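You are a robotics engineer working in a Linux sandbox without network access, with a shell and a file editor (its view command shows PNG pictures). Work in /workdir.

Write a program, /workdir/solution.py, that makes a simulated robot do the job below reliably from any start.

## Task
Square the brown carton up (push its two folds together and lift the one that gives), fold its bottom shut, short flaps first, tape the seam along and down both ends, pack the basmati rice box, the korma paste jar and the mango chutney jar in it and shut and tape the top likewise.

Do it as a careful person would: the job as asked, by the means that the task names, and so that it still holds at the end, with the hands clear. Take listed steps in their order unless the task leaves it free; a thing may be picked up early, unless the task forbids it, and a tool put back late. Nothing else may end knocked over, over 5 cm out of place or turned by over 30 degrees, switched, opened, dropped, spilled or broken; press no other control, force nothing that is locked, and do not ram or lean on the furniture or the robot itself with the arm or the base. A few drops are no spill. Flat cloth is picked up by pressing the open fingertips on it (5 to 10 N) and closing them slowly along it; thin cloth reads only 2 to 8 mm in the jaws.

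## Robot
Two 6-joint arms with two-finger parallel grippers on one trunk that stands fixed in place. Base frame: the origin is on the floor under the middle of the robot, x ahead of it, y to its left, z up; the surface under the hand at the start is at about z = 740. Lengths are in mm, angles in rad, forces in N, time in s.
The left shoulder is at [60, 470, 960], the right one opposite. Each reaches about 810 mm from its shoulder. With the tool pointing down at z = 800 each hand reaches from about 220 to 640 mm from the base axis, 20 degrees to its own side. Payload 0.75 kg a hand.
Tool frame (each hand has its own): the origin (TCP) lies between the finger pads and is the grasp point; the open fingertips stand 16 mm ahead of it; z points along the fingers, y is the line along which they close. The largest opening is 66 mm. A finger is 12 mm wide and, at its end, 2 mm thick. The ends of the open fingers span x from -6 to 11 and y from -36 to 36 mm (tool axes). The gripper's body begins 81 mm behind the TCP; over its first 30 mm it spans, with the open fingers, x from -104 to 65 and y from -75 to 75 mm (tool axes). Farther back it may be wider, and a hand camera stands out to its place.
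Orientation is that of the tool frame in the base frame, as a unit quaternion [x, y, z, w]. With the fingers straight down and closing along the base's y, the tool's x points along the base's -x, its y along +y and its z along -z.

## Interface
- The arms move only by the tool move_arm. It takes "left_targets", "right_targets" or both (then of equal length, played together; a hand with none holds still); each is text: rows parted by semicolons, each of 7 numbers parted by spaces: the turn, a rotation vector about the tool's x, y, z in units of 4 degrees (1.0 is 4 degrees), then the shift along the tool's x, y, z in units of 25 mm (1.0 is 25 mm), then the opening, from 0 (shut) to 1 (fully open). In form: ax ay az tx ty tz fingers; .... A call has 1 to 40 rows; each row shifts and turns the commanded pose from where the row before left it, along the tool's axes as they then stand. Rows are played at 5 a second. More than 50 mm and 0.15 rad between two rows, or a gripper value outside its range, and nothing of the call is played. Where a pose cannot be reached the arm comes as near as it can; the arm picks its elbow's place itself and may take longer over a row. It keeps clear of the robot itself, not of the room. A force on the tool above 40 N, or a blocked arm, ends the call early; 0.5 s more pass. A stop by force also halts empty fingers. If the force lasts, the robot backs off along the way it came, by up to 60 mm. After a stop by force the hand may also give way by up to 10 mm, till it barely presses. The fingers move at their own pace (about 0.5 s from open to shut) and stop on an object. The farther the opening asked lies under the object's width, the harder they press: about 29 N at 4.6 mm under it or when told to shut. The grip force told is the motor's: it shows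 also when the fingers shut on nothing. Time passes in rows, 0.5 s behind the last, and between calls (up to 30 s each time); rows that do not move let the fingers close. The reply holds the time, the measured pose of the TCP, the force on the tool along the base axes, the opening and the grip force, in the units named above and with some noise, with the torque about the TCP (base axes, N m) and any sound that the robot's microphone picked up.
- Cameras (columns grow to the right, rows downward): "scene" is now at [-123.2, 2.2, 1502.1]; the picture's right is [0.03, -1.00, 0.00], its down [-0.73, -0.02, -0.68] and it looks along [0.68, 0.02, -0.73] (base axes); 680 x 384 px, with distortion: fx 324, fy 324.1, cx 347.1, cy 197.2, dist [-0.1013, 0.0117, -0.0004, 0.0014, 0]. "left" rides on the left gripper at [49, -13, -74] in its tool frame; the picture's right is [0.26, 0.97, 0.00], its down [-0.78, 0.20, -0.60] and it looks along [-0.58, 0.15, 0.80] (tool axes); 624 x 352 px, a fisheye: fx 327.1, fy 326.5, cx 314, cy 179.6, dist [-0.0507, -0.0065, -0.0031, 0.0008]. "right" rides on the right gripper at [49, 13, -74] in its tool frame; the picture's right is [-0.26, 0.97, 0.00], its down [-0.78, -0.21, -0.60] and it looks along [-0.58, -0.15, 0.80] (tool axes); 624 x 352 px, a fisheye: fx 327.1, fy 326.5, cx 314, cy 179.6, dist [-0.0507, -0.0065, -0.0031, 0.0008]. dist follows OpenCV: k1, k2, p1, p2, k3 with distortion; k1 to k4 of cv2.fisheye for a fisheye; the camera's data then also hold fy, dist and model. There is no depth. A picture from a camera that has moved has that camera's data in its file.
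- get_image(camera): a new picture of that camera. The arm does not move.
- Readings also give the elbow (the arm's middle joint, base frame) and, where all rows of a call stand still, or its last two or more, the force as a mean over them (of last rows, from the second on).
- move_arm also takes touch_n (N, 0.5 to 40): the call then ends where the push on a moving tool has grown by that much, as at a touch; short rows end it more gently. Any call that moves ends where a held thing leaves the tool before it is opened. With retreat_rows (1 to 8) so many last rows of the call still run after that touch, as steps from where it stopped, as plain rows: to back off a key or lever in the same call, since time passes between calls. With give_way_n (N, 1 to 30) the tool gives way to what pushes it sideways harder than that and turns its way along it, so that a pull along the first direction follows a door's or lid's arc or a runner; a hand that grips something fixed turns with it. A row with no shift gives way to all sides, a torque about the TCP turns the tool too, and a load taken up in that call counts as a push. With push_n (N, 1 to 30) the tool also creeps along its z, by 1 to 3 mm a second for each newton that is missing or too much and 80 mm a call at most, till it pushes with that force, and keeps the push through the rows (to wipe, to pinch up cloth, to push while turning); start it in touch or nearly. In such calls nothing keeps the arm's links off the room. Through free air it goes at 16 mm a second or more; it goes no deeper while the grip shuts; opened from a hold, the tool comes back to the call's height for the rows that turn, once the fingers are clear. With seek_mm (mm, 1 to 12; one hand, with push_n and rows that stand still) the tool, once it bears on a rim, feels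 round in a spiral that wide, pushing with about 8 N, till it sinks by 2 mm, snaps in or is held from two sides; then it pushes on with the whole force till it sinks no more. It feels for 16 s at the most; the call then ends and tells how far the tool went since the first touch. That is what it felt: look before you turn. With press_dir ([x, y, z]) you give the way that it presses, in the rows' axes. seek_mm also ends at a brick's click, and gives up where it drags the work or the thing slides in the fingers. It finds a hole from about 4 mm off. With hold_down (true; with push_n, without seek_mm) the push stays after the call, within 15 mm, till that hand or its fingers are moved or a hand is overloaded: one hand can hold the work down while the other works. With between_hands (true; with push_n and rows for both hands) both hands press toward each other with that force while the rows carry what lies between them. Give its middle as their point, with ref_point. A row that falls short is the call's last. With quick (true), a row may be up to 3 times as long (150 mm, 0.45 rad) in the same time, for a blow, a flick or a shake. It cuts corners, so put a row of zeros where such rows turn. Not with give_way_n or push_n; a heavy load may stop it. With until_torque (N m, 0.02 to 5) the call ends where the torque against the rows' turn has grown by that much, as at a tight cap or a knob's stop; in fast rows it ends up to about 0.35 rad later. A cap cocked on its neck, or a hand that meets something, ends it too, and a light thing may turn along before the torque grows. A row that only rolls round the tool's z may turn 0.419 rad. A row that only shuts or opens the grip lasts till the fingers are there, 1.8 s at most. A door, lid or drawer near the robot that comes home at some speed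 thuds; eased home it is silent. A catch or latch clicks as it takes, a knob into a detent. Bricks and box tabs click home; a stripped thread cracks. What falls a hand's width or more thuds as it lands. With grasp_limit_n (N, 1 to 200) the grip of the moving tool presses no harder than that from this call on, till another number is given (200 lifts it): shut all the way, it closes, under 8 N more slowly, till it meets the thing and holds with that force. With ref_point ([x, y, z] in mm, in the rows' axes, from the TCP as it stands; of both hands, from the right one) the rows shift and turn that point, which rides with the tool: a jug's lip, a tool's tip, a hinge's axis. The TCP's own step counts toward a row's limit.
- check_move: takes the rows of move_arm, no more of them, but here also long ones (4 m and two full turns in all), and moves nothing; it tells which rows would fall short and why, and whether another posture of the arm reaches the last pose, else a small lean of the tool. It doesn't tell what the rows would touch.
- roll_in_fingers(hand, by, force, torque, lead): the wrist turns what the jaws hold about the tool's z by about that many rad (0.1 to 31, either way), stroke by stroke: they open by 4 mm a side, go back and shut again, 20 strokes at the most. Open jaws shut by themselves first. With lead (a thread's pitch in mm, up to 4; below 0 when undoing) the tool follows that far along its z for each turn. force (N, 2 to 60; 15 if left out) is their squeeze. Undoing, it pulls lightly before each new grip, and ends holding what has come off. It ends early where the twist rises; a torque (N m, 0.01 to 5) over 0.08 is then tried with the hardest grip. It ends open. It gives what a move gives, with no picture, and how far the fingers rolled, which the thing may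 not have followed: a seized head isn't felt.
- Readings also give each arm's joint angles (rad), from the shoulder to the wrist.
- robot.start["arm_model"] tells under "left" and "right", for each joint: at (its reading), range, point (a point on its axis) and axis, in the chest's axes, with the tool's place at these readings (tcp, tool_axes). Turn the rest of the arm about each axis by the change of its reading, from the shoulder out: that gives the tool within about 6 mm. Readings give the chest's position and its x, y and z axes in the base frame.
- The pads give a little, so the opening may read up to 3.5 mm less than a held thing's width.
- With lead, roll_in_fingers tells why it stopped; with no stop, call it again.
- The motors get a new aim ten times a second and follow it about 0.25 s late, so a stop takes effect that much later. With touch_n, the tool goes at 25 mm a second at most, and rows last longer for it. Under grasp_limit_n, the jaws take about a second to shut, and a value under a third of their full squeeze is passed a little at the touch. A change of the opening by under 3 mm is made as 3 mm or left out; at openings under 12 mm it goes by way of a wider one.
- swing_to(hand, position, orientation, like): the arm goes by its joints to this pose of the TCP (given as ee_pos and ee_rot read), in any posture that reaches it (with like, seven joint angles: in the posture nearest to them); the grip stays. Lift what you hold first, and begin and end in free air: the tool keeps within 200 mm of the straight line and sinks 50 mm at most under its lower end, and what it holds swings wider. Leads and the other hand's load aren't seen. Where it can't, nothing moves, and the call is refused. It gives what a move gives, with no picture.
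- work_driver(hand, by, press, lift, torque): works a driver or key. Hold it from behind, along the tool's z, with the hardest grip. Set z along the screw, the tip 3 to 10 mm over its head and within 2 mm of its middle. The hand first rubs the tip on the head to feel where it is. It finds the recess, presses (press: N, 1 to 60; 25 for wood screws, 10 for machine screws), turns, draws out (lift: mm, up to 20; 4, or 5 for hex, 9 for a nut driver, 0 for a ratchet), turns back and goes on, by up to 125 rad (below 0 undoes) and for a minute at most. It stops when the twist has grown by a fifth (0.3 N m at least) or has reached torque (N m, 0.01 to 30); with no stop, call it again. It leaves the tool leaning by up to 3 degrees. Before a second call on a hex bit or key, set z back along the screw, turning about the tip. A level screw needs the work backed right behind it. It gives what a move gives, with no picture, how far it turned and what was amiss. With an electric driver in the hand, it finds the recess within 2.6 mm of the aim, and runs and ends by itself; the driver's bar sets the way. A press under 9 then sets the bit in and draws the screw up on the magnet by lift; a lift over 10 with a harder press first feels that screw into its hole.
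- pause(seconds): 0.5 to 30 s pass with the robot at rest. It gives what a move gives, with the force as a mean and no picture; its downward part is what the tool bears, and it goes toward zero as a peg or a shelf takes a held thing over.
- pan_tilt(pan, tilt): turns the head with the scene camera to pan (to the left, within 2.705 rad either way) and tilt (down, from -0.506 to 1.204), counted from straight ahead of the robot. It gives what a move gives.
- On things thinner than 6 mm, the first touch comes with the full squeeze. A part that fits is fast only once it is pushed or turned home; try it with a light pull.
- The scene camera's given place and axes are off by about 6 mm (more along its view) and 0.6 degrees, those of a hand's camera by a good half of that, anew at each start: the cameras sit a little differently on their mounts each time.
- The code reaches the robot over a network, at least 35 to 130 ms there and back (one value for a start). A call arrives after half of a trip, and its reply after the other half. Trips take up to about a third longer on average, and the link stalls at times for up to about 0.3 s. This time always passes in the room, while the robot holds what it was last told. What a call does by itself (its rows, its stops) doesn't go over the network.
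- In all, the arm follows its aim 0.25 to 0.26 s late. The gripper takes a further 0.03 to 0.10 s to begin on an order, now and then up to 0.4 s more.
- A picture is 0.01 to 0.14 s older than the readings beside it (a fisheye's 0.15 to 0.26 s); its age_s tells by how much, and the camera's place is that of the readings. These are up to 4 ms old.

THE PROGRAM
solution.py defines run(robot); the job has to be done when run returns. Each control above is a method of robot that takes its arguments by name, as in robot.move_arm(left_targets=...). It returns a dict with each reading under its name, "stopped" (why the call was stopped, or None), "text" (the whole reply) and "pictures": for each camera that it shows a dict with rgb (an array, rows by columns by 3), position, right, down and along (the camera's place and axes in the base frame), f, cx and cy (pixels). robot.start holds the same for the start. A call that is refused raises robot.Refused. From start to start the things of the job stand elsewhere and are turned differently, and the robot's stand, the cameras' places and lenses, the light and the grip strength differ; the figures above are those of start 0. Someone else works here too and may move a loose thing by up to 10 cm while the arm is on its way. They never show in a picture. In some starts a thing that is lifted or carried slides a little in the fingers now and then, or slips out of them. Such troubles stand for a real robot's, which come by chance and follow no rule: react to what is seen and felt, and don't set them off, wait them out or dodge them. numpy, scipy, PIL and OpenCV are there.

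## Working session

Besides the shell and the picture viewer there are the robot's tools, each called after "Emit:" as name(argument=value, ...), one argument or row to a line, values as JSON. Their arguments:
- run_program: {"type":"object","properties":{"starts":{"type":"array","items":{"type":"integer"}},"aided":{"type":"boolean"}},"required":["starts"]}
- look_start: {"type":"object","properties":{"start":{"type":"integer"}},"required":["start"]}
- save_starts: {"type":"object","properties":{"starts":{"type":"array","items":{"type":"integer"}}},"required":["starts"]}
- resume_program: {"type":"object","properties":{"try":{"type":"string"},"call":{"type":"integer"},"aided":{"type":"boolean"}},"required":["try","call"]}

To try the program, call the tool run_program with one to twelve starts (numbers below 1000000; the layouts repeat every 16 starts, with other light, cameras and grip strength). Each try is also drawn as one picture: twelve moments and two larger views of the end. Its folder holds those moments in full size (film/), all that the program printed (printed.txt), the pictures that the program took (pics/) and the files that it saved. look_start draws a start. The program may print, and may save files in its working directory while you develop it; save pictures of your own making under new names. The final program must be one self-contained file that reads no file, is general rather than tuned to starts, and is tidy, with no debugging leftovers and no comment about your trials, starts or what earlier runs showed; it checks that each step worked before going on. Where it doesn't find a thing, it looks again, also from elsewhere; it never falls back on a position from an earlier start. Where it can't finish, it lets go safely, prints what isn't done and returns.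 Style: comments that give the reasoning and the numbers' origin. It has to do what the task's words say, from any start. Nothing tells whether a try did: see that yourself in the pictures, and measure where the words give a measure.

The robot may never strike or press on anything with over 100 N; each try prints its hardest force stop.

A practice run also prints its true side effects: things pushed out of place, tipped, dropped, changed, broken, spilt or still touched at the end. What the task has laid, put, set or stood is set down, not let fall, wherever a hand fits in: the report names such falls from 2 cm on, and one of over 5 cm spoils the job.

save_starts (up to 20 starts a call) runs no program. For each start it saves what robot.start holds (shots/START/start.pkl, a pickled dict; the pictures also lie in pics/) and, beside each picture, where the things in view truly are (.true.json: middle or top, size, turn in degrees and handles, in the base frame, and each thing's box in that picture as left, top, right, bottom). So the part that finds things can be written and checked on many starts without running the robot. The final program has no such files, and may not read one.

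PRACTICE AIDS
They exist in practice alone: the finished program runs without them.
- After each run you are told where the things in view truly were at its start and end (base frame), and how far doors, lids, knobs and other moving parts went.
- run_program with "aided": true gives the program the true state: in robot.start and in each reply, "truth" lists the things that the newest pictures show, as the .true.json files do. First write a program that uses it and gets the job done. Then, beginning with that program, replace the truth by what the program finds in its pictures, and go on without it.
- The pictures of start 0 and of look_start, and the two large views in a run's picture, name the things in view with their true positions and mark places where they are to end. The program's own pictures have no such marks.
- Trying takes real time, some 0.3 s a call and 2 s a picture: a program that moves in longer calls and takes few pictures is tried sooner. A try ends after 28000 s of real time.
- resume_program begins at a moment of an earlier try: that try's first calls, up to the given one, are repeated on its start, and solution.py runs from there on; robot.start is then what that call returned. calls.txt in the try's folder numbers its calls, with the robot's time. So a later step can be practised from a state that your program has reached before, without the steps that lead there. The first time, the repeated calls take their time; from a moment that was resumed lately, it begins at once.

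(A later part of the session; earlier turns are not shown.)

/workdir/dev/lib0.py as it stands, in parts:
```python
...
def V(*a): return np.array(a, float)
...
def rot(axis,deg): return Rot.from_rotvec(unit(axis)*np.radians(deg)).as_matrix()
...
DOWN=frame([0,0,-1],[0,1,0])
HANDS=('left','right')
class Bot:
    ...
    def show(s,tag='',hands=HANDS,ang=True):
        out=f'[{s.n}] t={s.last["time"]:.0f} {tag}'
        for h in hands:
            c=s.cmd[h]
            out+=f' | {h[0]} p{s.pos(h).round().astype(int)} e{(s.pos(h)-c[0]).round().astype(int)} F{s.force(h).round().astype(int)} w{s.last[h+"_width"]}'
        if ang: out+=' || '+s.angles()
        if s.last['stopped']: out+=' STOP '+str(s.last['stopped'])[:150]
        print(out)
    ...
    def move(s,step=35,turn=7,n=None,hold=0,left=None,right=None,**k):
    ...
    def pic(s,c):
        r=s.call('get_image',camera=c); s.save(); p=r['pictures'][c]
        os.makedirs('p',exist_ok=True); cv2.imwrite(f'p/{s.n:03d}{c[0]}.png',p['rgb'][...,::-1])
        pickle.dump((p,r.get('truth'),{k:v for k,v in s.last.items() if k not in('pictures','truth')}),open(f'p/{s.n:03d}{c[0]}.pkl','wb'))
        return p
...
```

View /workdir/work/m.png

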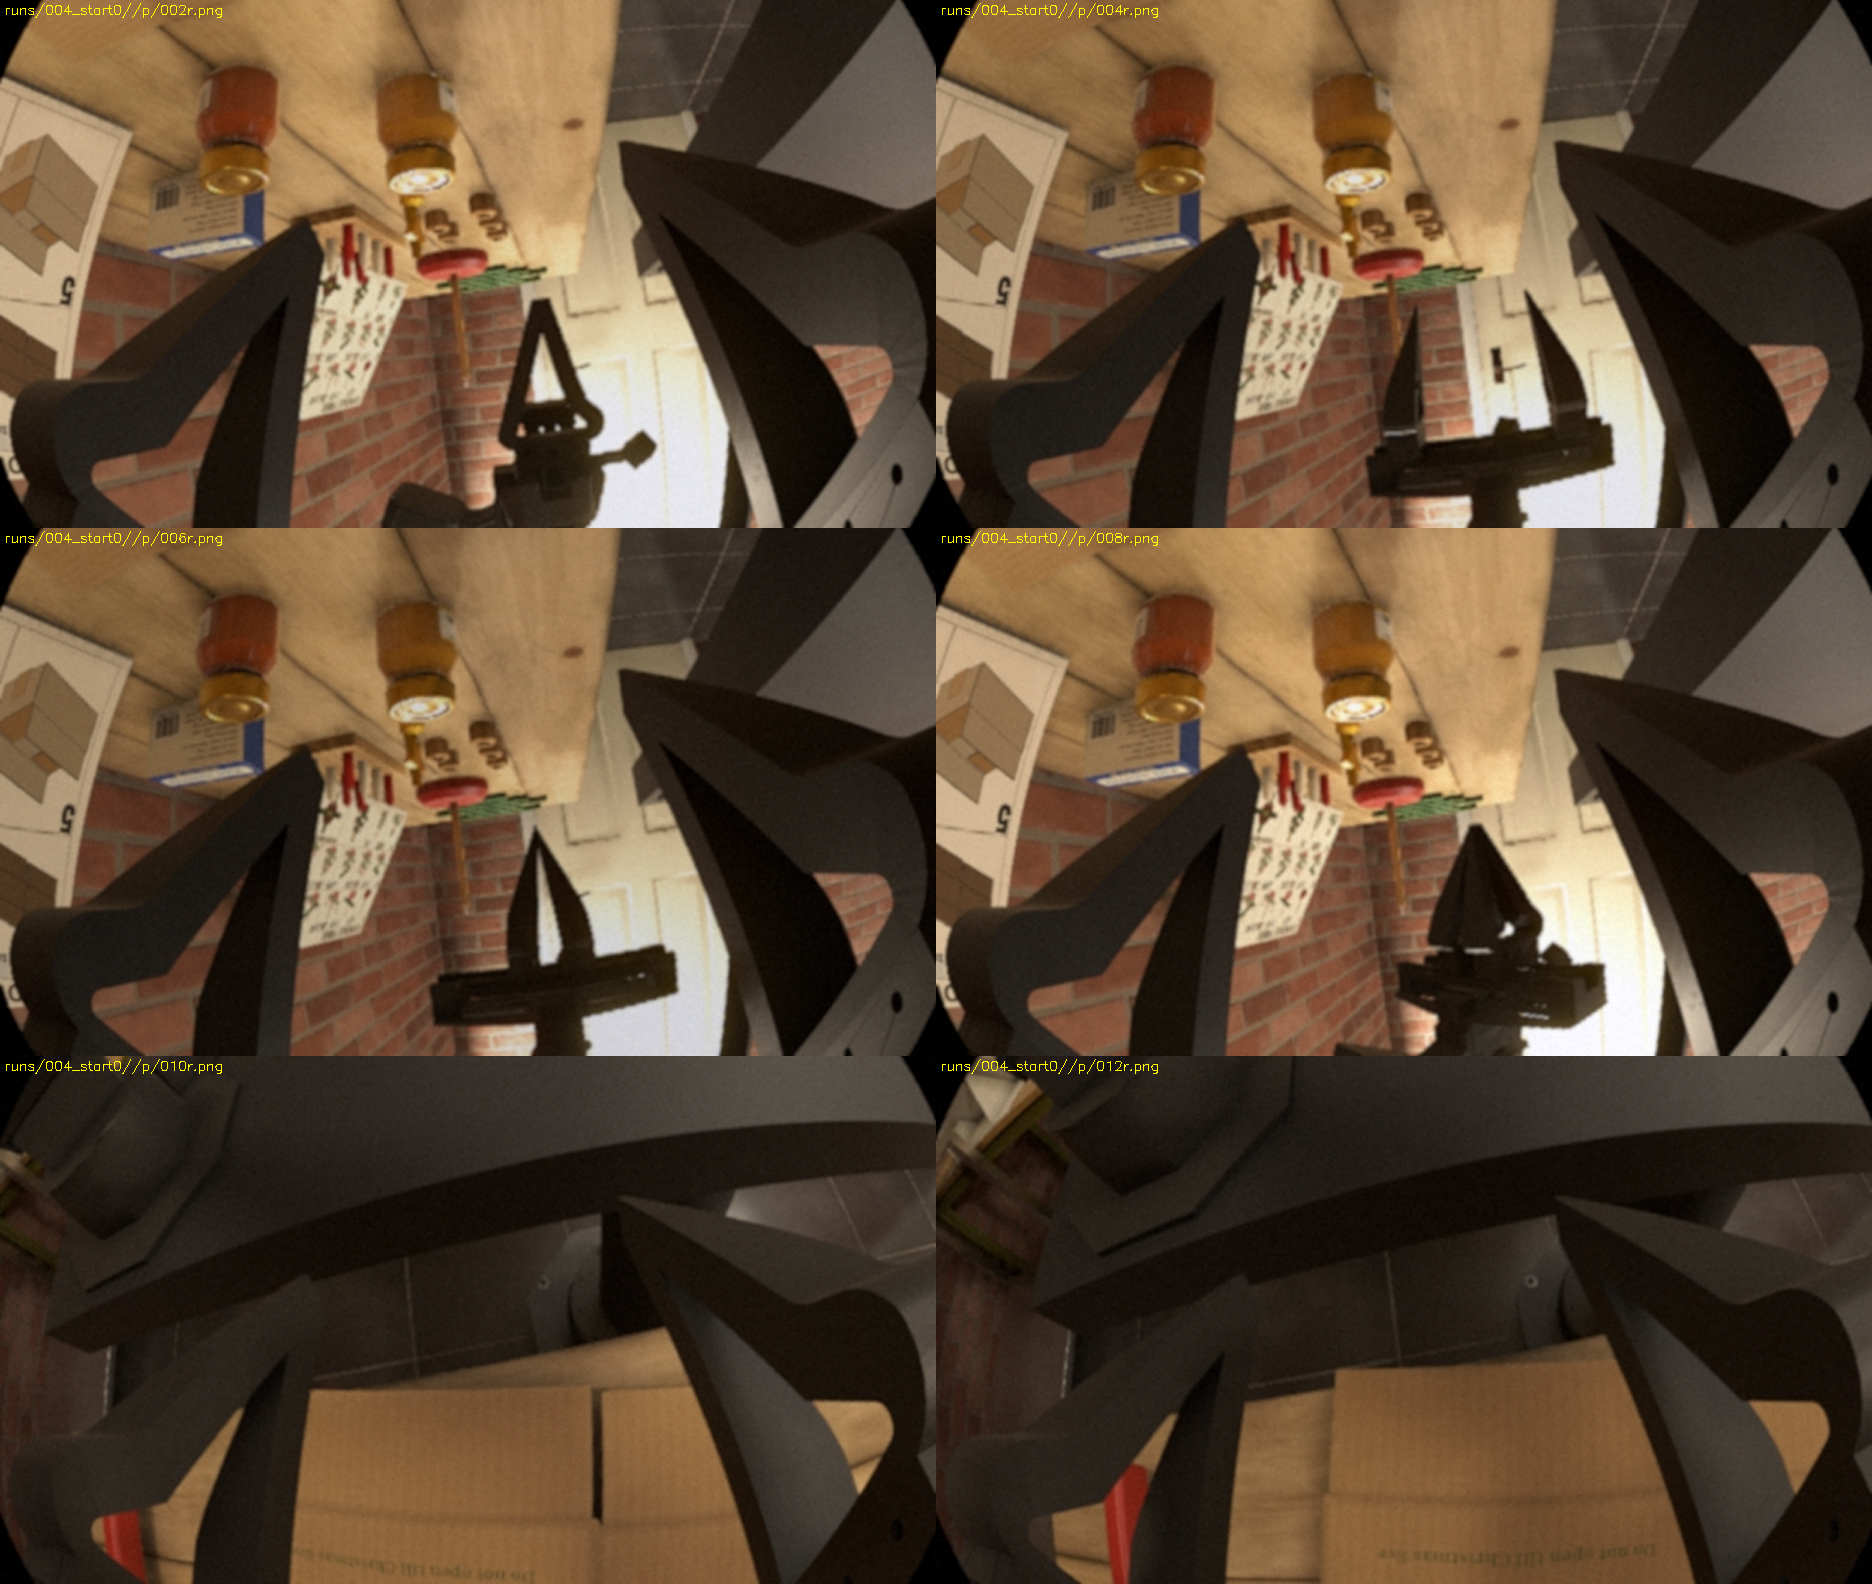

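```bash
cd /workdir; cat > dev/geo.py <<'EOF'
class Cam:
    def __init__(s,p):
        s.p=np.array(p['position'],float); R=np.column_stack([p['right'],p['down'],p['along']]); u,_,vt=np.linalg.svd(R); s.R=u@vt
        s.f=V(p['f'],p['fy']); s.c=V(p['cx'],p['cy']); s.k=np.array(p['dist']); s.fish=p['model']=='fisheye'; s.rgb=p.get('rgb')
    def proj(s,P):
        q=(np.asarray(P,float)-s.p)@s.R; x,y,z=q[...,0],q[...,1],q[...,2]; k=s.k
        if s.fish:
            r=np.hypot(x,y)+1e-9; t=np.arctan2(r,z); d=t*(1+k[0]*t**2+k[1]*t**4+k[2]*t**6+k[3]*t**8)/r; u,v=x*d,y*d
        else:
            x,y=x/z,y/z; r=x*x+y*y; d=1+k[0]*r+k[1]*r*r+k[4]*r**3
            u=x*d+2*k[2]*x*y+k[3]*(r+2*x*x); v=y*d+k[2]*(r+2*y*y)+2*k[3]*x*y
        return np.stack([u,v],-1)*s.f+s.c
    def ray(s,uv):
        uv=np.asarray(uv,float); K=np.array([[s.f[0],0,s.c[0]],[0,s.f[1],s.c[1]],[0,0,1]]); a=uv.reshape(-1,1,2)
        n=(cv2.fisheye.undistortPoints(a,K,s.k) if s.fish else cv2.undistortPoints(a,K,s.k)).reshape(uv.shape)
        d=np.concatenate([n,np.ones(n.shape[:-1]+(1,))],-1)@s.R.T; return d/np.linalg.norm(d,axis=-1,keepdims=True)
    def at(s,uv,z):
        d=s.ray(uv); return s.p+d*((z-s.p[2])/d[...,2:])
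UP,FORE,HAND=305.9,300.0,199.7
def ik(h,p,R,flip=False):
    """returns waist, shoulder, elbow, roll, pitch, twist (deg) + elbow pos; None if out of reach"""
    S=V(60,470 if h=='left' else -470,960); W=p-HAND*R[:,2]; d=W-S; r=np.hypot(*d[:2]); L=np.linalg.norm(d)
    if L>UP+FORE-3: return None
    az=np.arctan2(d[1],d[0]); e=V(np.cos(az),np.sin(az),0); side=np.cross(Z,e)
    a=np.arctan2(d[2],r)+np.arccos((UP**2+L*L-FORE**2)/(2*UP*L)); E=S+UP*(e*np.cos(a)+Z*np.sin(a)); f=(W-E)/FORE
    sh=np.pi/2-a-np.arctan2(60,300); el=np.pi/2-np.arctan2(f[2],f@e)-sh
    up=np.cross(f,side); z=R[:,2]; pitch=np.arccos(np.clip(f@z,-1,1)); roll=np.arctan2(z@side,-(z@up))
    if flip: pitch=-pitch; roll=roll-np.pi*np.sign(roll)
    ax=side*np.cos(roll)+up*np.sin(roll); tw=np.arctan2(np.cross(ax,R[:,1])@z,ax@R[:,1])
    return np.degrees([az,sh,el,roll,pitch,tw]),E
EOF
cat > work/t.py <<'EOF'
RESUME=None
exec(open('/workdir/dev/lib0.py').read()); exec(open('/workdir/dev/geo.py').read())
st=pickle.load(open('shots/0/start.pkl','rb'))
for h in HANDS: print(ik(h,np.array(st[h+'_ee_pos']),Rot.from_quat(st[h+'_ee_rot']).as_matrix()),np.degrees(st[h+'_joint angles']))
for f in ['002r','010r']:
    p,tr,l=pickle.load(open(f'runs/004_start0/p/{f}.pkl','rb'))
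    for h in HANDS: print(ik(h,np.array(l[h+'_ee_pos']),Rot.from_quat(l[h+'_ee_rot']).as_matrix())[0],np.degrees(l[h+'_joint angles']))
c=Cam(st['pictures']['scene']); c2=Cam(p)
for z in (740,800,820,833,850): print(z,c.at([347,312],z),c.at([347,302],z),c2.at([320,70],z),c2.at([320,103],z-30))
print('table corners',c.at([[613,302],[535,158],[100,295],[85,155]],740))
print('leaflet', c.at([[345,204],[473,196]],740))
EOF
python3 work/t.py
cat > dev/e.py <<'EOF'
def run(robot):
    b=Bot(robot)
    T=b.T; yaw=T['inside']['yaw']; Rz=rot(Z,yaw+90); u=Rz@Y; w=Rz@X
    LF=np.array(T['left wall']['centre'])+75*u; LF[2]=740; RF=LF-370*u; H=LF-220*u
    b.mem.update(u=u,w=w,LF=LF,H=H,Rz=Rz)
    Rl=Rz@rot(X,-40)@rot(Z,-90)@DOWN; Rr=Rz@rot(X,30)@rot(Z,90)@DOWN
    print(Rl,Rr)
    def tcp(tip,R): return tip-16*R[:,2]
    print(ik('left',tcp(LF,Rl),Rl),ik('right',tcp(RF,Rr),Rr))
    b.move(left=(tcp(LF+15*u+100*Z-20*w,Rl),Rl,0),right=(tcp(RF-20*u+100*Z,Rr),Rr,0),hold=1); b.show()
    b.move(left=(tcp(LF+15*u+15*Z-20*w,Rl),),right=(tcp(RF-20*u+15*Z,Rr),),hold=1); b.show(); b.pic('scene')
    for z in (8,4,0,-4):
        b.move(left=(tcp(LF+15*u+z*Z-20*w,Rl),),right=(tcp(RF-20*u+z*Z,Rr),),hold=3); b.show(f'z{z}')
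    b.pic('left'); b.pic('right')
EOF
cat dev/lib0.py dev/geo.py > dev/lib.py; sed -i 's/LIB:-dev\/lib0.py/LIB:-dev\/lib0.py dev\/geo.py/' mk; ./mk dev/e.py
```

```text
(array([-59.9,  10. ,  75. ,   0. ,  96. , -59.8]), array([ 115.7,  374. , 1245.1])) [59.9 10.1  0.  74.8  0.  96.  59.7]
(array([50.8,  9.8, 73. , -0.2, 98. , 50.5]), array([ 129.6, -384.7, 1245.4])) [50.8  9.9  0.  72.8 -0.1 98.1 50.5]
[-51.7  20.   92.7  -0.   66.9 -51.5] [51.7 20.1  0.  92.5  0.  67.  51.4]
[  41.6   13.7  115.8   65.8   35.4 -100. ] [  41.6   13.8    0.   115.6   65.7   35.4 -100. ]
[-51.7  20.   93.4   0.   66.6  -6.3] [51.7 20.1  0.  93.3  0.  66.6  6.2]
[ 33.4  34.4  79.3  32.1 117.3  33.9] [ 33.4  34.5   0.   79.1  32.2 117.3  33.9]
740 [206.5  11.1 740. ] [232.7  11.8 740. ] [  71.6 -209.   740. ] [  98.5 -218.9  710. ]
800 [180.6  10.4 800. ] [204.7  11.  800. ] [ 126.7 -204.2  800. ] [ 143.5 -212.7  770. ]
820 [171.9  10.2 820. ] [195.4  10.8 820. ] [ 145.1 -202.6  820. ] [ 158.5 -210.6  790. ]
833 [166.3  10.  833. ] [189.3  10.6 833. ] [ 157.  -201.6  833. ] [ 168.2 -209.3  803. ]
850 [158.9   9.8 850. ] [181.4  10.4 850. ] [ 172.7 -200.2  850. ] [ 181.  -207.5  820. ]
table corners [[ 230.1 -689.1  740. ]
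 [ 812.3 -684.1  740. ]
 [ 215.9  671.7  740. ]
 [ 795.1 1079.4  740. ]]
leaflet [[ 561.3   26.6  740. ]
 [ 607.  -392.   740. ]]
```

Emit:
run_program(
  starts=[0],
  aided=true,
)

```text
start 0: the program ran to its end; ended at 11 s after 9 calls; force stops 1, the hardest at 40 N; side effects: kit chutney/cap is still touched; picture: runs/005_start0/film.png
truly, at the start (base frame, mm): basmati rice box middle [599.0, 146.0, 773.0], turned 169.0 degrees; brown carton inside top [360.0, -138.0, 818.0], turned -99.0 degrees; korma paste jar middle [384.0, 104.0, 773.0], turned -155.0 degrees; mango chutney jar middle [480.0, 38.0, 773.0], turned 110.0 degrees; lid middle [384.0, 104.0, 802.0], turned -155.0 degrees; brown carton left bottom flap middle [326.0, -97.0, 748.0], turned to 0.0 degrees (shut 90.0, open 0.0); brown carton front bottom flap middle [317.0, -131.0, 742.0], turned to 0.0 degrees (shut 90.0, open 0.0); brown carton left wall middle [410.0, -111.0, 748.0], turned to 2.0 degrees (shut 90.0, open 0.0); lid middle [480.0, 38.0, 802.0], turned 110.0 degrees; brown carton back bottom flap middle [293.0, -279.0, 751.0], turned to 0.0 degrees (shut 90.0, open 0.0); brown carton back wall middle [380.0, -293.0, 751.0], turned to 178.0 degrees (shut 90.0, open 0.0); brown carton left top flap middle [494.0, -125.0, 748.0], turned to 0.0 degrees (shut 90.0, open 0.0); brown carton front top flap middle [492.0, -160.0, 742.0], turned to 0.0 degrees (shut 90.0, open 0.0); brown carton back top flap middle [468.0, -308.0, 751.0], turned to 0.0 degrees (shut 90.0, open 0.0); gold star middle [445.0, 295.0, 777.0], turned -90.0 degrees; wooden bead middle [380.0, 356.0, 752.0], turned 90.0 degrees
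truly, at the end (base frame, mm): brown carton middle [404.0, -145.0, 742.0], turned -99.0 degrees; basmati rice box middle [599.0, 146.0, 773.0], turned 169.0 degrees; brown carton inside top [360.0, -138.0, 818.0], turned -99.0 degrees; korma paste jar middle [383.0, 104.0, 773.0], turned -155.0 degrees; mango chutney jar middle [481.0, 37.0, 773.0], turned 110.0 degrees; lid middle [481.0, 37.0, 802.0], turned 110.0 degrees; brown carton left wall middle [410.0, -111.0, 748.0], turned to 2.0 degrees (shut 90.0, open 0.0); brown carton right wall middle [375.0, -328.0, 744.0], turned to 2.0 degrees (shut 90.0, open 0.0); brown carton left bottom flap middle [326.0, -97.0, 748.0], turned to 0.0 degrees (shut 90.0, open 0.0); lid middle [383.0, 104.0, 802.0], turned -155.0 degrees; brown carton right bottom flap middle [291.0, -314.0, 744.0], turned to -0.0 degrees (shut 90.0, open 0.0); brown carton right top flap middle [458.0, -342.0, 744.0], turned to -0.0 degrees (shut 90.0, open 0.0); brown carton back wall middle [380.0, -293.0, 751.0], turned to 178.0 degrees (shut 90.0, open 0.0); brown carton left top flap middle [494.0, -125.0, 748.0], turned to 0.0 degrees (shut 90.0, open 0.0); red tape gun middle [438.0, -523.0, 769.0], turned 1.0 degrees; brown carton front bottom flap middle [317.0, -131.0, 742.0], turned to 0.0 degrees (shut 90.0, open 0.0)
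truly, parts that move: brown carton left bottom flap turns from 90 (shut) to 0 (open) degrees: 0 at the start, 0 to 0 on the way, 0 at the end; brown carton front bottom flap turns from 90 (shut) to 0 (open) degrees: 0 at the start, 0 to 0 on the way, 0 at the end; brown carton left wall turns from 90 (shut) to 0 (open) degrees: 2 at the start, 2 to 2 on the way, 2 at the end; brown carton back bottom flap turns from 90 (shut) to 0 (open) degrees: 0 at the start, 0 to 0 on the way, 0 at the end; brown carton back wall turns from 90 (shut) to 0 (open) degrees: 178 at the start, 178 to 178 on the way, 178 at the end; brown carton left top flap turns from 90 (shut) to 0 (open) degrees: 0 at the start, 0 to 0 on the way, 0 at the end; brown carton front top flap turns from 90 (shut) to 0 (open) degrees: 0 at the start, 0 to 0 on the way, 0 at the end; brown carton back top flap turns from 90 (shut) to 0 (open) degrees: 0 at the start, 0 to 0 on the way, 0 at the end
```

```bash
cd /workdir; ./last 3 1
```

```text
runs/005_start0/
[[ 0.1  1.  -0.1]
 [ 0.8 -0.2 -0.6]
 [-0.6 -0.  -0.8]] [[-0.1 -1.   0.1]
 [-0.9  0.2  0.5]
 [-0.5  0.  -0.9]]
(array([-44. ,  57. ,  67.1, -50.9,  42.8,  89.6]), array([ 264.5,  272.7, 1073.1])) (array([  -7.7,   25. ,  133.8,   58.8,   35.8, -141.8]), array([ 239.5, -494.3, 1206.5]))
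[1] t=4  | l p[405 -10 854] e[-1 -1  2] F[-10   8   2] w0.0 | r p[ 357 -426  854] e[-2  4  0] F[-6  2  1] w0.0 || bbf=0 btf=0 bw=178 fbf=0 ftf=0 lbf=0 ltf=0 lw=2
[2] t=6  | l p[409 -13 783] e[ 3 -4 15] F[-4  5 13] w0.0 | r p[ 362 -427  772] e[2 3 4] F[ 1 -1  5] w0.0 || bbf=0 btf=0 bw=178 fbf=0 ftf=0 lbf=0 ltf=0 lw=2
[4] t=7 z8 | l p[413 -15 783] e[ 7 -6 22] F[-2  3 17] w0.0 | r p[ 362 -427  766] e[2 3 4] F[ 0 -1  4] w0.0 || bbf=0 btf=0 bw=178 fbf=0 ftf=0 lbf=0 ltf=0 lw=2
[5] t=8 z4 | l p[417 -16 782] e[11 -7 26] F[-1  3 19] w0.0 | r p[ 361 -427  762] e[1 3 4] F[-2 -1  8] w0.0 || bbf=0 btf=0 bw=178 fbf=0 ftf=0 lbf=0 ltf=0 lw=2
[6] t=10 z0 | l p[418 -17 782] e[12 -8 30] F[-2  3 22] w0.0 | r p[ 361 -427  762] e[2 3 8] F[-9 -3 24] w0.0 || bbf=0 btf=0 bw=178 fbf=0 ftf=0 lbf=0 ltf=0 lw=2
[7] t=11 z-4 | l p[409 -11 758] e[0 0 0] F[-1  3  8] w0.0 | r p[ 361 -427  762] e[0 0 0] F[-12  -6  35] w0.6 || bbf=0 btf=0 bw=178 fbf=0 ftf=0 lbf=0 ltf=0 lw=2 STOP stopped in row 3 (right hand): the force on the tool passed its limit at 40 N (the readings are from after the stop); the commanded pose is now the me
```

View /workdir/work/m.png

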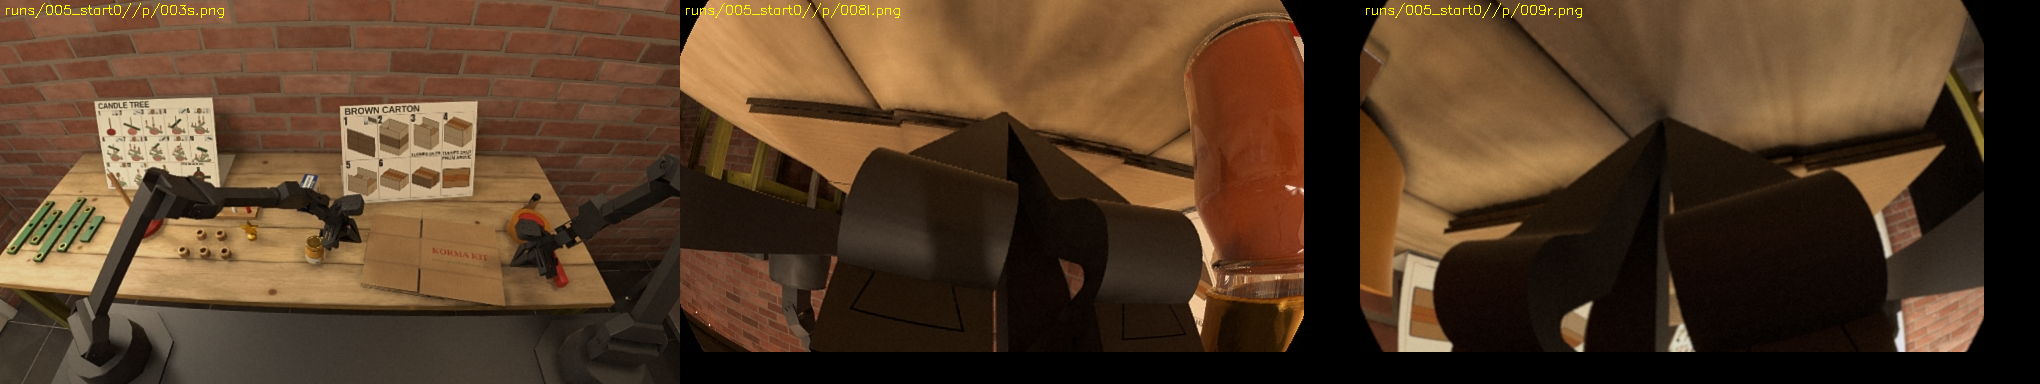

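```bash
cd /workdir; cat >> dev/lib0.py <<'EOF'
def tcp(tip,R): return tip-16*R[:,2]
def touch(b,h,d,n=7,step=4):
    r=b.move(**{h:(b.cmd[h][0]+np.asarray(d,float),)},step=step,touch_n=n); return bool(r['stopped'])
def rel(b,h,d,**k): return b.move(**{h:(b.cmd[h][0]+np.asarray(d,float),)},**k)
EOF
cat > dev/e.py <<'EOF'
def run(robot):
    b=Bot(robot)
    T=b.T; yaw=T['inside']['yaw']; Rz=rot(Z,yaw+90); u=Rz@Y; w=Rz@X
    LF=np.array(T['left wall']['centre'])+75*u; LF[2]=740; RF=LF-370*u; H=LF-220*u
    b.mem.update(u=u,w=w,LF=LF,H=H,Rz=Rz)
    Rl=Rz@rot(X,-35)@rot(Z,-90)@DOWN; Rr=Rz@rot(X,35)@rot(Z,90)@DOWN
    b.move(left=(tcp(LF+15*u+100*Z,Rl),Rl,0.0),right=(tcp(RF-20*u+100*Z,Rr),Rr,0),hold=1); b.show()
    b.move(left=(tcp(LF+15*u+15*Z,Rl),),right=(tcp(RF-20*u+15*Z,Rr),),hold=1); b.show()
    for h in HANDS:
        touch(b,h,-30*Z); b.show('touch',[h]); b.move(**{h:()},hold=3); b.show('still',[h])
    b.pic('scene')
    rel(b,'left',-12*u,hold=2); b.show()
    for i in range(10):
        rel(b,'right',5*u,hold=2); b.show()
    b.pic('scene'); b.pic('right'); b.pic('left'); b.show()
EOF
./mk dev/e.py
```

```text
(no output)
```

Emit:
run_program(
  starts=[10],
  aided=true,
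)

```text
start 10: the program ran to its end; ended at 24 s after 21 calls; force stops 0; side effects: kit carton right is still touched; kit carton left is still touched; picture: runs/006_start10/film.png
truly, at the start (base frame, mm): brown carton middle [445.0, -55.0, 742.0], turned -90.0 degrees; basmati rice box middle [572.0, 280.0, 773.0], turned 40.0 degrees; brown carton inside top [400.0, -55.0, 818.0], turned -90.0 degrees; korma paste jar middle [610.0, 165.0, 773.0], turned 123.0 degrees; mango chutney jar middle [447.0, 241.0, 773.0], turned -113.0 degrees; brown carton left bottom flap middle [360.0, -20.0, 748.0], turned to 0.0 degrees (shut 90.0, open 0.0); brown carton front bottom flap middle [356.0, -55.0, 742.0], turned to 0.0 degrees (shut 90.0, open 0.0); lid middle [447.0, 241.0, 802.0], turned -113.0 degrees; brown carton left wall middle [445.0, -20.0, 748.0], turned to 2.0 degrees (shut 90.0, open 0.0); brown carton back bottom flap middle [356.0, -205.0, 751.0], turned to 0.0 degrees (shut 90.0, open 0.0); brown carton back wall middle [445.0, -205.0, 751.0], turned to 178.0 degrees (shut 90.0, open 0.0); brown carton left top flap middle [530.0, -20.0, 748.0], turned to 0.0 degrees (shut 90.0, open 0.0); brown carton front top flap middle [534.0, -55.0, 742.0], turned to 0.0 degrees (shut 90.0, open 0.0); gold star middle [445.0, 395.0, 777.0], turned -90.0 degrees; brown carton back top flap middle [534.0, -205.0, 751.0], turned to 0.0 degrees (shut 90.0, open 0.0); wooden bead middle [380.0, 456.0, 752.0], turned 90.0 degrees
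truly, at the end (base frame, mm): brown carton middle [450.0, -42.0, 742.0], turned -92.0 degrees; basmati rice box middle [572.0, 280.0, 773.0], turned 40.0 degrees; brown carton inside top [405.0, -40.0, 818.0], turned -92.0 degrees; korma paste jar middle [610.0, 165.0, 773.0], turned 123.0 degrees; mango chutney jar middle [447.0, 241.0, 773.0], turned -113.0 degrees; brown carton left wall middle [451.0, -6.0, 748.0], turned to 2.0 degrees (shut 90.0, open 0.0); brown carton right wall middle [443.0, -227.0, 744.0], turned to 2.0 degrees (shut 90.0, open 0.0); brown carton left bottom flap middle [366.0, -4.0, 748.0], turned to 0.0 degrees (shut 90.0, open 0.0); brown carton left top flap middle [536.0, -9.0, 748.0], turned to 0.0 degrees (shut 90.0, open 0.0); brown carton right top flap middle [528.0, -229.0, 744.0], turned to -0.0 degrees (shut 90.0, open 0.0); brown carton back wall middle [445.0, -191.0, 751.0], turned to 178.0 degrees (shut 90.0, open 0.0); brown carton right bottom flap middle [359.0, -224.0, 744.0], turned to -0.0 degrees (shut 90.0, open 0.0); brown carton front bottom flap middle [361.0, -39.0, 742.0], turned to 0.0 degrees (shut 90.0, open 0.0); brown carton front top flap middle [538.0, -45.0, 742.0], turned to 0.0 degrees (shut 90.0, open 0.0); brown carton back top flap middle [533.0, -194.0, 751.0], turned to 0.0 degrees (shut 90.0, open 0.0); brown carton back bottom flap middle [356.0, -188.0, 751.0], turned to 0.0 degrees (shut 90.0, open 0.0)
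truly, parts that move: brown carton left bottom flap turns from 90 (shut) to 0 (open) degrees: 0 at the start, 0 to 0 on the way, 0 at the end; brown carton front bottom flap turns from 90 (shut) to 0 (open) degrees: 0 at the start, 0 to 0 on the way, 0 at the end; brown carton left wall turns from 90 (shut) to 0 (open) degrees: 2 at the start, 2 to 2 on the way, 2 at the end; brown carton back bottom flap turns from 90 (shut) to 0 (open) degrees: 0 at the start, 0 to 0 on the way, 0 at the end; brown carton back wall turns from 90 (shut) to 0 (open) degrees: 178 at the start, 178 to 178 on the way, 178 at the end; brown carton left top flap turns from 90 (shut) to 0 (open) degrees: 0 at the start, 0 to 0 on the way, 0 at the end; brown carton front top flap turns from 90 (shut) to 0 (open) degrees: 0 at the start, 0 to 0 on the way, 0 at the end; brown carton back top flap turns from 90 (shut) to 0 (open) degrees: 0 at the start, 0 to 0 on the way, 0 at the end
```

```bash
cd /workdir; ./last 2 1
```

```text
runs/006_start10/
[1] t=4  | l p[443  78 854] e[-2 -1  1] F[-9  7  2] w0.0 | r p[ 442 -342  854] e[-3  2  1] F[-10   0   2] w0.0 || bbf=0 btf=0 bw=178 fbf=0 ftf=0 lbf=0 ltf=0 lw=2
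[2] t=5  | l p[443  76 772] e[-2 -3  4] F[-6  5  4] w0.0 | r p[ 446 -341  772] e[1 3 4] F[-1  0  4] w0.0 || bbf=0 btf=0 bw=178 fbf=0 ftf=0 lbf=0 ltf=0 lw=2
[3] t=7 touch | l p[444  77 759] e[-1 -2  0] F[-2  2  3] w0.0 || bbf=0 btf=0 bw=178 fbf=0 ftf=0 lbf=0 ltf=0 lw=2 STOP stopped in row 5 (left hand): the force on the tool changed by as much as was asked; the commanded pose now lies on the row's line, as far along as th
[4] t=8 still | l p[444  77 759] e[-1 -2  0] F[-2  1  2] w0.0 || bbf=0 btf=0 bw=178 fbf=0 ftf=0 lbf=0 ltf=0 lw=2
[5] t=9 touch | r p[ 444 -341  763] e[-1  3  0] F[ 3  0 -6] w0.0 || bbf=0 btf=0 bw=178 fbf=0 ftf=0 lbf=0 ltf=0 lw=2 STOP stopped in row 4 (right hand): the force on the tool changed by as much as was asked; the commanded pose now lies on the row's line, as far along as t
[6] t=11 still | r p[ 444 -341  763] e[-1  3  0] F[ 2  1 -5] w0.0 || bbf=0 btf=0 bw=178 fbf=0 ftf=0 lbf=0 ltf=0 lw=2
[8] t=12  | l p[444  65 762] e[-1 -2  4] F[-8  6  4] w0.0 | r p[ 444 -341  763] e[-1  3  0] F[ 2  1 -5] w0.0 || bbf=0 btf=0 bw=178 fbf=0 ftf=0 lbf=0 ltf=0 lw=2
[9] t=13  | l p[444  65 762] e[-1 -2  4] F[-8  6  4] w0.0 | r p[ 442 -336  762] e[-3  3  0] F[ 0 -1 -4] w0.0 || bbf=0 btf=0 bw=178 fbf=0 ftf=0 lbf=0 ltf=0 lw=2
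[10] t=14  | l p[444  65 762] e[-1 -2  4] F[-8  6  4] w0.0 | r p[ 442 -332  762] e[-3  2  0] F[ 0 -1 -3] w0.0 || bbf=0 btf=0 bw=178 fbf=0 ftf=0 lbf=0 ltf=0 lw=2
[11] t=16  | l p[444  65 762] e[-1 -2  4] F[-8  6  4] w0.0 | r p[ 442 -328  763] e[-3  2  0] F[-2 -1 -2] w0.0 || bbf=0 btf=0 bw=178 fbf=0 ftf=0 lbf=0 ltf=0 lw=2
[12] t=17  | l p[444  65 762] e[-1 -2  4] F[-8  6  4] w0.0 | r p[ 441 -322  762] e[-4  2  0] F[-2 -1 -2] w0.0 || bbf=0 btf=0 bw=178 fbf=0 ftf=0 lbf=0 ltf=0 lw=2
[13] t=18  | l p[444  66 762] e[-1 -2  4] F[-8  7  4] w0.0 | r p[ 443 -322  763] e[-2 -3  0] F[-4 -3 -1] w0.0 || bbf=0 btf=0 bw=178 fbf=0 ftf=0 lbf=0 ltf=0 lw=2
[14] t=19  | l p[444  66 762] e[-1 -1  4] F[-8  7  5] w0.0 | r p[ 444 -321  763] e[-1 -7  0] F[-3 -4 -1] w0.0 || bbf=0 btf=0 bw=178 fbf=0 ftf=0 lbf=0 ltf=0 lw=2
[15] t=20  | l p[446  67 763] e[1 0 4] F[-8  7  5] w0.0 | r p[ 445 -320  762] e[  0 -11   0] F[-4 -6  0] w0.0 || bbf=0 btf=0 bw=178 fbf=0 ftf=0 lbf=0 ltf=0 lw=2
[16] t=22  | l p[447  69 762] e[2 2 4] F[-7  7  6] w0.0 | r p[ 446 -318  763] e[  1 -14   0] F[-3 -7 -1] w0.0 || bbf=0 btf=0 bw=178 fbf=0 ftf=0 lbf=0 ltf=0 lw=2
[17] t=23  | l p[449  70 763] e[4 3 4] F[-7  8  7] w0.0 | r p[ 446 -316  762] e[  1 -17   0] F[-4 -9 -1] w0.0 || bbf=0 btf=0 bw=178 fbf=0 ftf=0 lbf=0 ltf=0 lw=2
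[18] t=24  | l p[450  71 763] e[5 4 4] F[-6  8  7] w0.0 | r p[ 448 -315  763] e[  3 -21   0] F[ -5 -10   1] w0.0 || bbf=0 btf=0 bw=178 fbf=0 ftf=0 lbf=0 ltf=0 lw=2
[21] t=24  | l p[450  71 763] e[5 4 4] F[-6  8  7] w0.0 | r p[ 448 -315  763] e[  3 -21   0] F[ -5 -10   1] w0.0 || bbf=0 btf=0 bw=178 fbf=0 ftf=0 lbf=0 ltf=0 lw=2 rbf=-0 rtf=-0 rw=2
```

View /workdir/work/m.png

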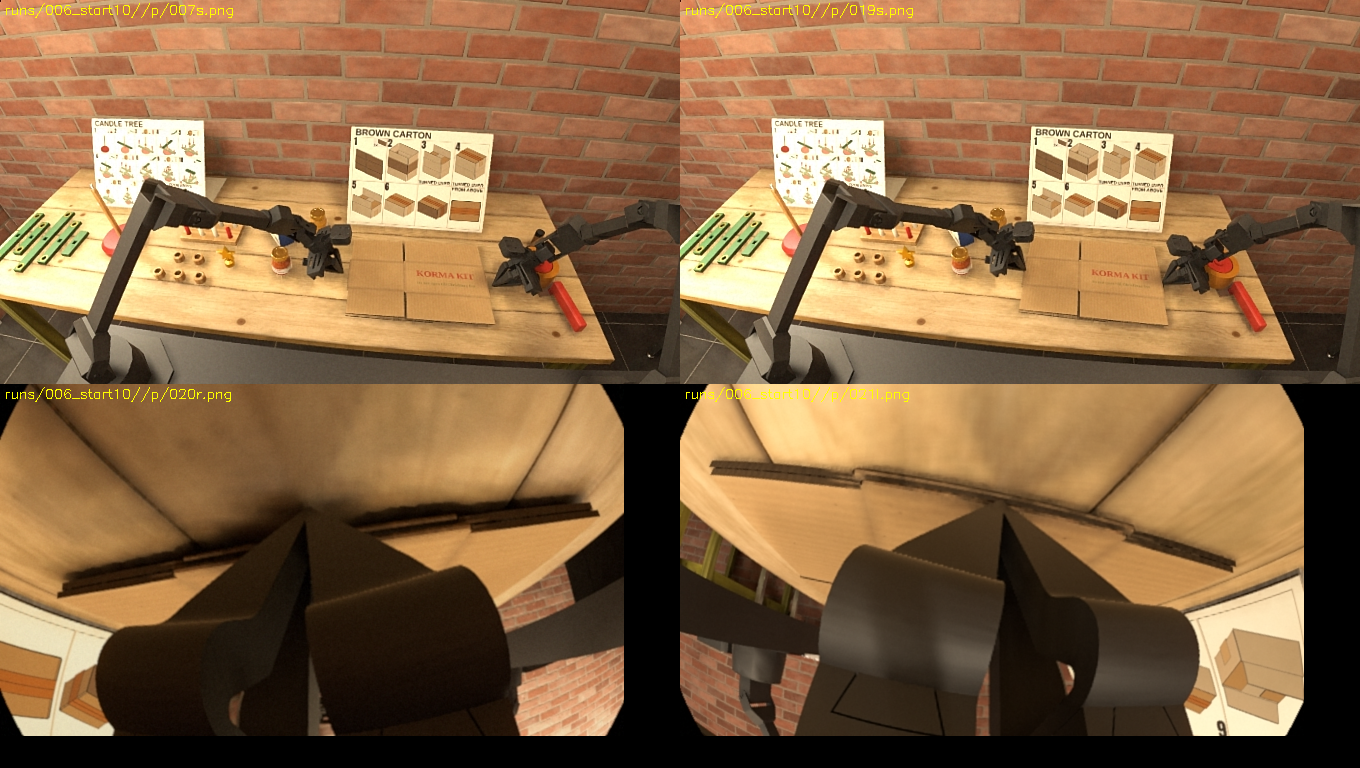

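```bash
cd /workdir; cat > dev/e.py <<'EOF'
def run(robot):
    b=Bot(robot); m=b.mem; u=m['u']
    p0=b.cmd['right'][0].copy()
    for a in (5,10,15,20,30,40,50,60):
        t=np.radians(a)
        b.move(right=(p0+150*(1-np.cos(t))*u+150*np.sin(t)*Z,),step=10,hold=1); b.show(f'a{a}'); 
        if a in (20,40,60): b.pic('scene'); print(b.T['inside'])
    b.pic('right'); b.pic('left')
EOF
./mk dev/e.py 006 21
```

```text
(no output)
```

Emit:
resume_program(
  try="006_start10",
  call=21,
  aided=true,
)

```text
start 10: the program ran to its end; ended at 35 s after 13 calls; force stops 0; side effects: kit carton right is still touched; kit carton back is still touched; kit carton left is still touched; picture: runs/007_start10/film.png
truly, at the start (base frame, mm): brown carton middle [445.0, -55.0, 742.0], turned -90.0 degrees; basmati rice box middle [572.0, 280.0, 773.0], turned 40.0 degrees; brown carton inside top [400.0, -55.0, 818.0], turned -90.0 degrees; korma paste jar middle [610.0, 165.0, 773.0], turned 123.0 degrees; mango chutney jar middle [447.0, 241.0, 773.0], turned -113.0 degrees; brown carton left bottom flap middle [360.0, -20.0, 748.0], turned to 0.0 degrees (shut 90.0, open 0.0); brown carton front bottom flap middle [356.0, -55.0, 742.0], turned to 0.0 degrees (shut 90.0, open 0.0); lid middle [447.0, 241.0, 802.0], turned -113.0 degrees; brown carton left wall middle [445.0, -20.0, 748.0], turned to 2.0 degrees (shut 90.0, open 0.0); brown carton back bottom flap middle [356.0, -205.0, 751.0], turned to 0.0 degrees (shut 90.0, open 0.0); brown carton back wall middle [445.0, -205.0, 751.0], turned to 178.0 degrees (shut 90.0, open 0.0); brown carton left top flap middle [530.0, -20.0, 748.0], turned to 0.0 degrees (shut 90.0, open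 0.0); brown carton front top flap middle [534.0, -55.0, 742.0], turned to 0.0 degrees (shut 90.0, open 0.0); gold star middle [445.0, 395.0, 777.0], turned -90.0 degrees; brown carton back top flap middle [534.0, -205.0, 751.0], turned to 0.0 degrees (shut 90.0, open 0.0); wooden bead middle [380.0, 456.0, 752.0], turned 90.0 degrees
truly, at the end (base frame, mm): brown carton middle [467.0, -21.0, 779.0], turned -90.0 degrees; basmati rice box middle [572.0, 280.0, 773.0], turned 40.0 degrees; brown carton inside top [423.0, 5.0, 851.0], turned -90.0 degrees; korma paste jar middle [610.0, 165.0, 773.0], turned 123.0 degrees; mango chutney jar middle [447.0, 241.0, 773.0], turned -113.0 degrees; brown carton left wall middle [467.0, 14.0, 773.0], turned to 2.1 degrees (shut 90.0, open 0.0); brown carton right wall middle [467.0, -194.0, 845.0], turned to 2.1 degrees (shut 90.0, open 0.0); brown carton left bottom flap middle [382.0, 14.0, 773.0], turned to 0.0 degrees (shut 90.0, open 0.0); brown carton left top flap middle [552.0, 14.0, 773.0], turned to 0.0 degrees (shut 90.0, open 0.0); brown carton right bottom flap middle [382.0, -194.0, 845.0], turned to -0.0 degrees (shut 90.0, open 0.0); brown carton right top flap middle [552.0, -194.0, 845.0], turned to -0.0 degrees (shut 90.0, open 0.0); brown carton back wall middle [467.0, -159.0, 839.0], turned to 177.9 degrees (shut 90.0, open 0.0); brown carton front bottom flap middle [378.0, -21.0, 779.0], turned to 0.0 degrees (shut 90.0, open 0.0); brown carton front top flap middle [556.0, -21.0, 779.0], turned to 0.0 degrees (shut 90.0, open 0.0); brown carton back bottom flap middle [378.0, -159.0, 839.0], turned to 0.0 degrees (shut 90.0, open 0.0); brown carton back top flap middle [556.0, -159.0, 839.0],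 turned to 0.0 degrees (shut 90.0, open 0.0)
truly, parts that move: brown carton left bottom flap turns from 90 (shut) to 0 (open) degrees: 0 at the start, 0 to 0 on the way, 0 at the end; brown carton front bottom flap turns from 90 (shut) to 0 (open) degrees: 0 at the start, 0 to 0 on the way, 0 at the end; brown carton left wall turns from 90 (shut) to 0 (open) degrees: 2 at the start, 2 to 2.1 on the way, 2.1 at the end; brown carton back bottom flap turns from 90 (shut) to 0 (open) degrees: 0 at the start, 0 to 0 on the way, 0 at the end; brown carton back wall turns from 90 (shut) to 0 (open) degrees: 178 at the start, 177.9 to 178 on the way, 177.9 at the end; brown carton left top flap turns from 90 (shut) to 0 (open) degrees: 0 at the start, 0 to 0 on the way, 0 at the end; brown carton front top flap turns from 90 (shut) to 0 (open) degrees: 0 at the start, 0 to 0 on the way, 0 at the end; brown carton back top flap turns from 90 (shut) to 0 (open) degrees: 0 at the start, 0 to 0 on the way, 0 at the end
```

```bash
cd /workdir; ./last 3 1
```

```text
runs/007_start10/
[22] t=25 a5 | l p[451  72 763] e[6 5 4] F[-7  9  7] w0.0 | r p[ 448 -314  770] e[  3 -20  -6] F[ 2 -8 -9] w0.0 || bbf=0 btf=0 bw=178 fbf=0 ftf=0 lbf=0 ltf=0 lw=2
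[23] t=26 a10 | l p[451  73 763] e[6 6 4] F[-6  9  8] w0.0 | r p[ 449 -313  783] e[  4 -21  -5] F[ 1 -8 -8] w0.0 || bbf=0 btf=0 bw=178 fbf=0 ftf=0 lbf=0 ltf=0 lw=2
[24] t=28 a15 | l p[452  74 763] e[7 7 4] F[-6  9  7] w0.0 | r p[ 449 -311  796] e[  4 -22  -6] F[-1 -8 -7] w0.0 || bbf=0 btf=0 bw=178 fbf=0 ftf=0 lbf=0 ltf=0 lw=2
[25] t=29 a20 | l p[453  74 763] e[8 7 4] F[-7 10  7] w0.0 | r p[ 450 -309  809] e[  5 -24  -5] F[ -2 -10  -7] w0.0 || bbf=0 btf=0 bw=178 fbf=0 ftf=0 lbf=0 ltf=0 lw=2
{'name': 'brown carton inside', 'top': [408.0, -28.0, 831.0], 'size': [208.0, 138.0], 'yaw': -92.0}
[27] t=30 a30 | l p[454  76 763] e[9 9 4] F[-7 10  8] w0.0 | r p[ 452 -303  833] e[  7 -29  -5] F[ -1 -12  -6] w0.0 || bbf=0 btf=0 bw=178 fbf=0 ftf=0 lbf=0 ltf=0 lw=2
[28] t=32 a40 | l p[456  78 763] e[11 11  4] F[-6 11  8] w0.0 | r p[ 458 -296  855] e[ 13 -37  -4] F[ -1 -15  -3] w0.0 || bbf=0 btf=0 bw=178 fbf=0 ftf=0 lbf=0 ltf=0 lw=2
{'name': 'brown carton inside', 'top': [413.0, -13.0, 843.0], 'size': [208.0, 138.0], 'yaw': -91.0}
[30] t=33 a50 | l p[460  82 762] e[15 15  4] F[-5 13 10] w0.0 | r p[ 463 -286  874] e[ 18 -45  -3] F[ -1 -18  -2] w0.0 || bbf=0 btf=0 bw=178 fbf=0 ftf=0 lbf=0 ltf=0 lw=2
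[31] t=34 a60 | l p[464  87 762] e[19 20  4] F[-5 14 10] w0.0 | r p[ 471 -275  892] e[ 26 -56  -1] F[ -1 -21   3] w0.0 || bbf=0 btf=0 bw=178 fbf=0 ftf=0 lbf=0 ltf=0 lw=2
{'name': 'brown carton inside', 'top': [423.0, 5.0, 851.0], 'size': [208.0, 138.0], 'yaw': -90.0}
```

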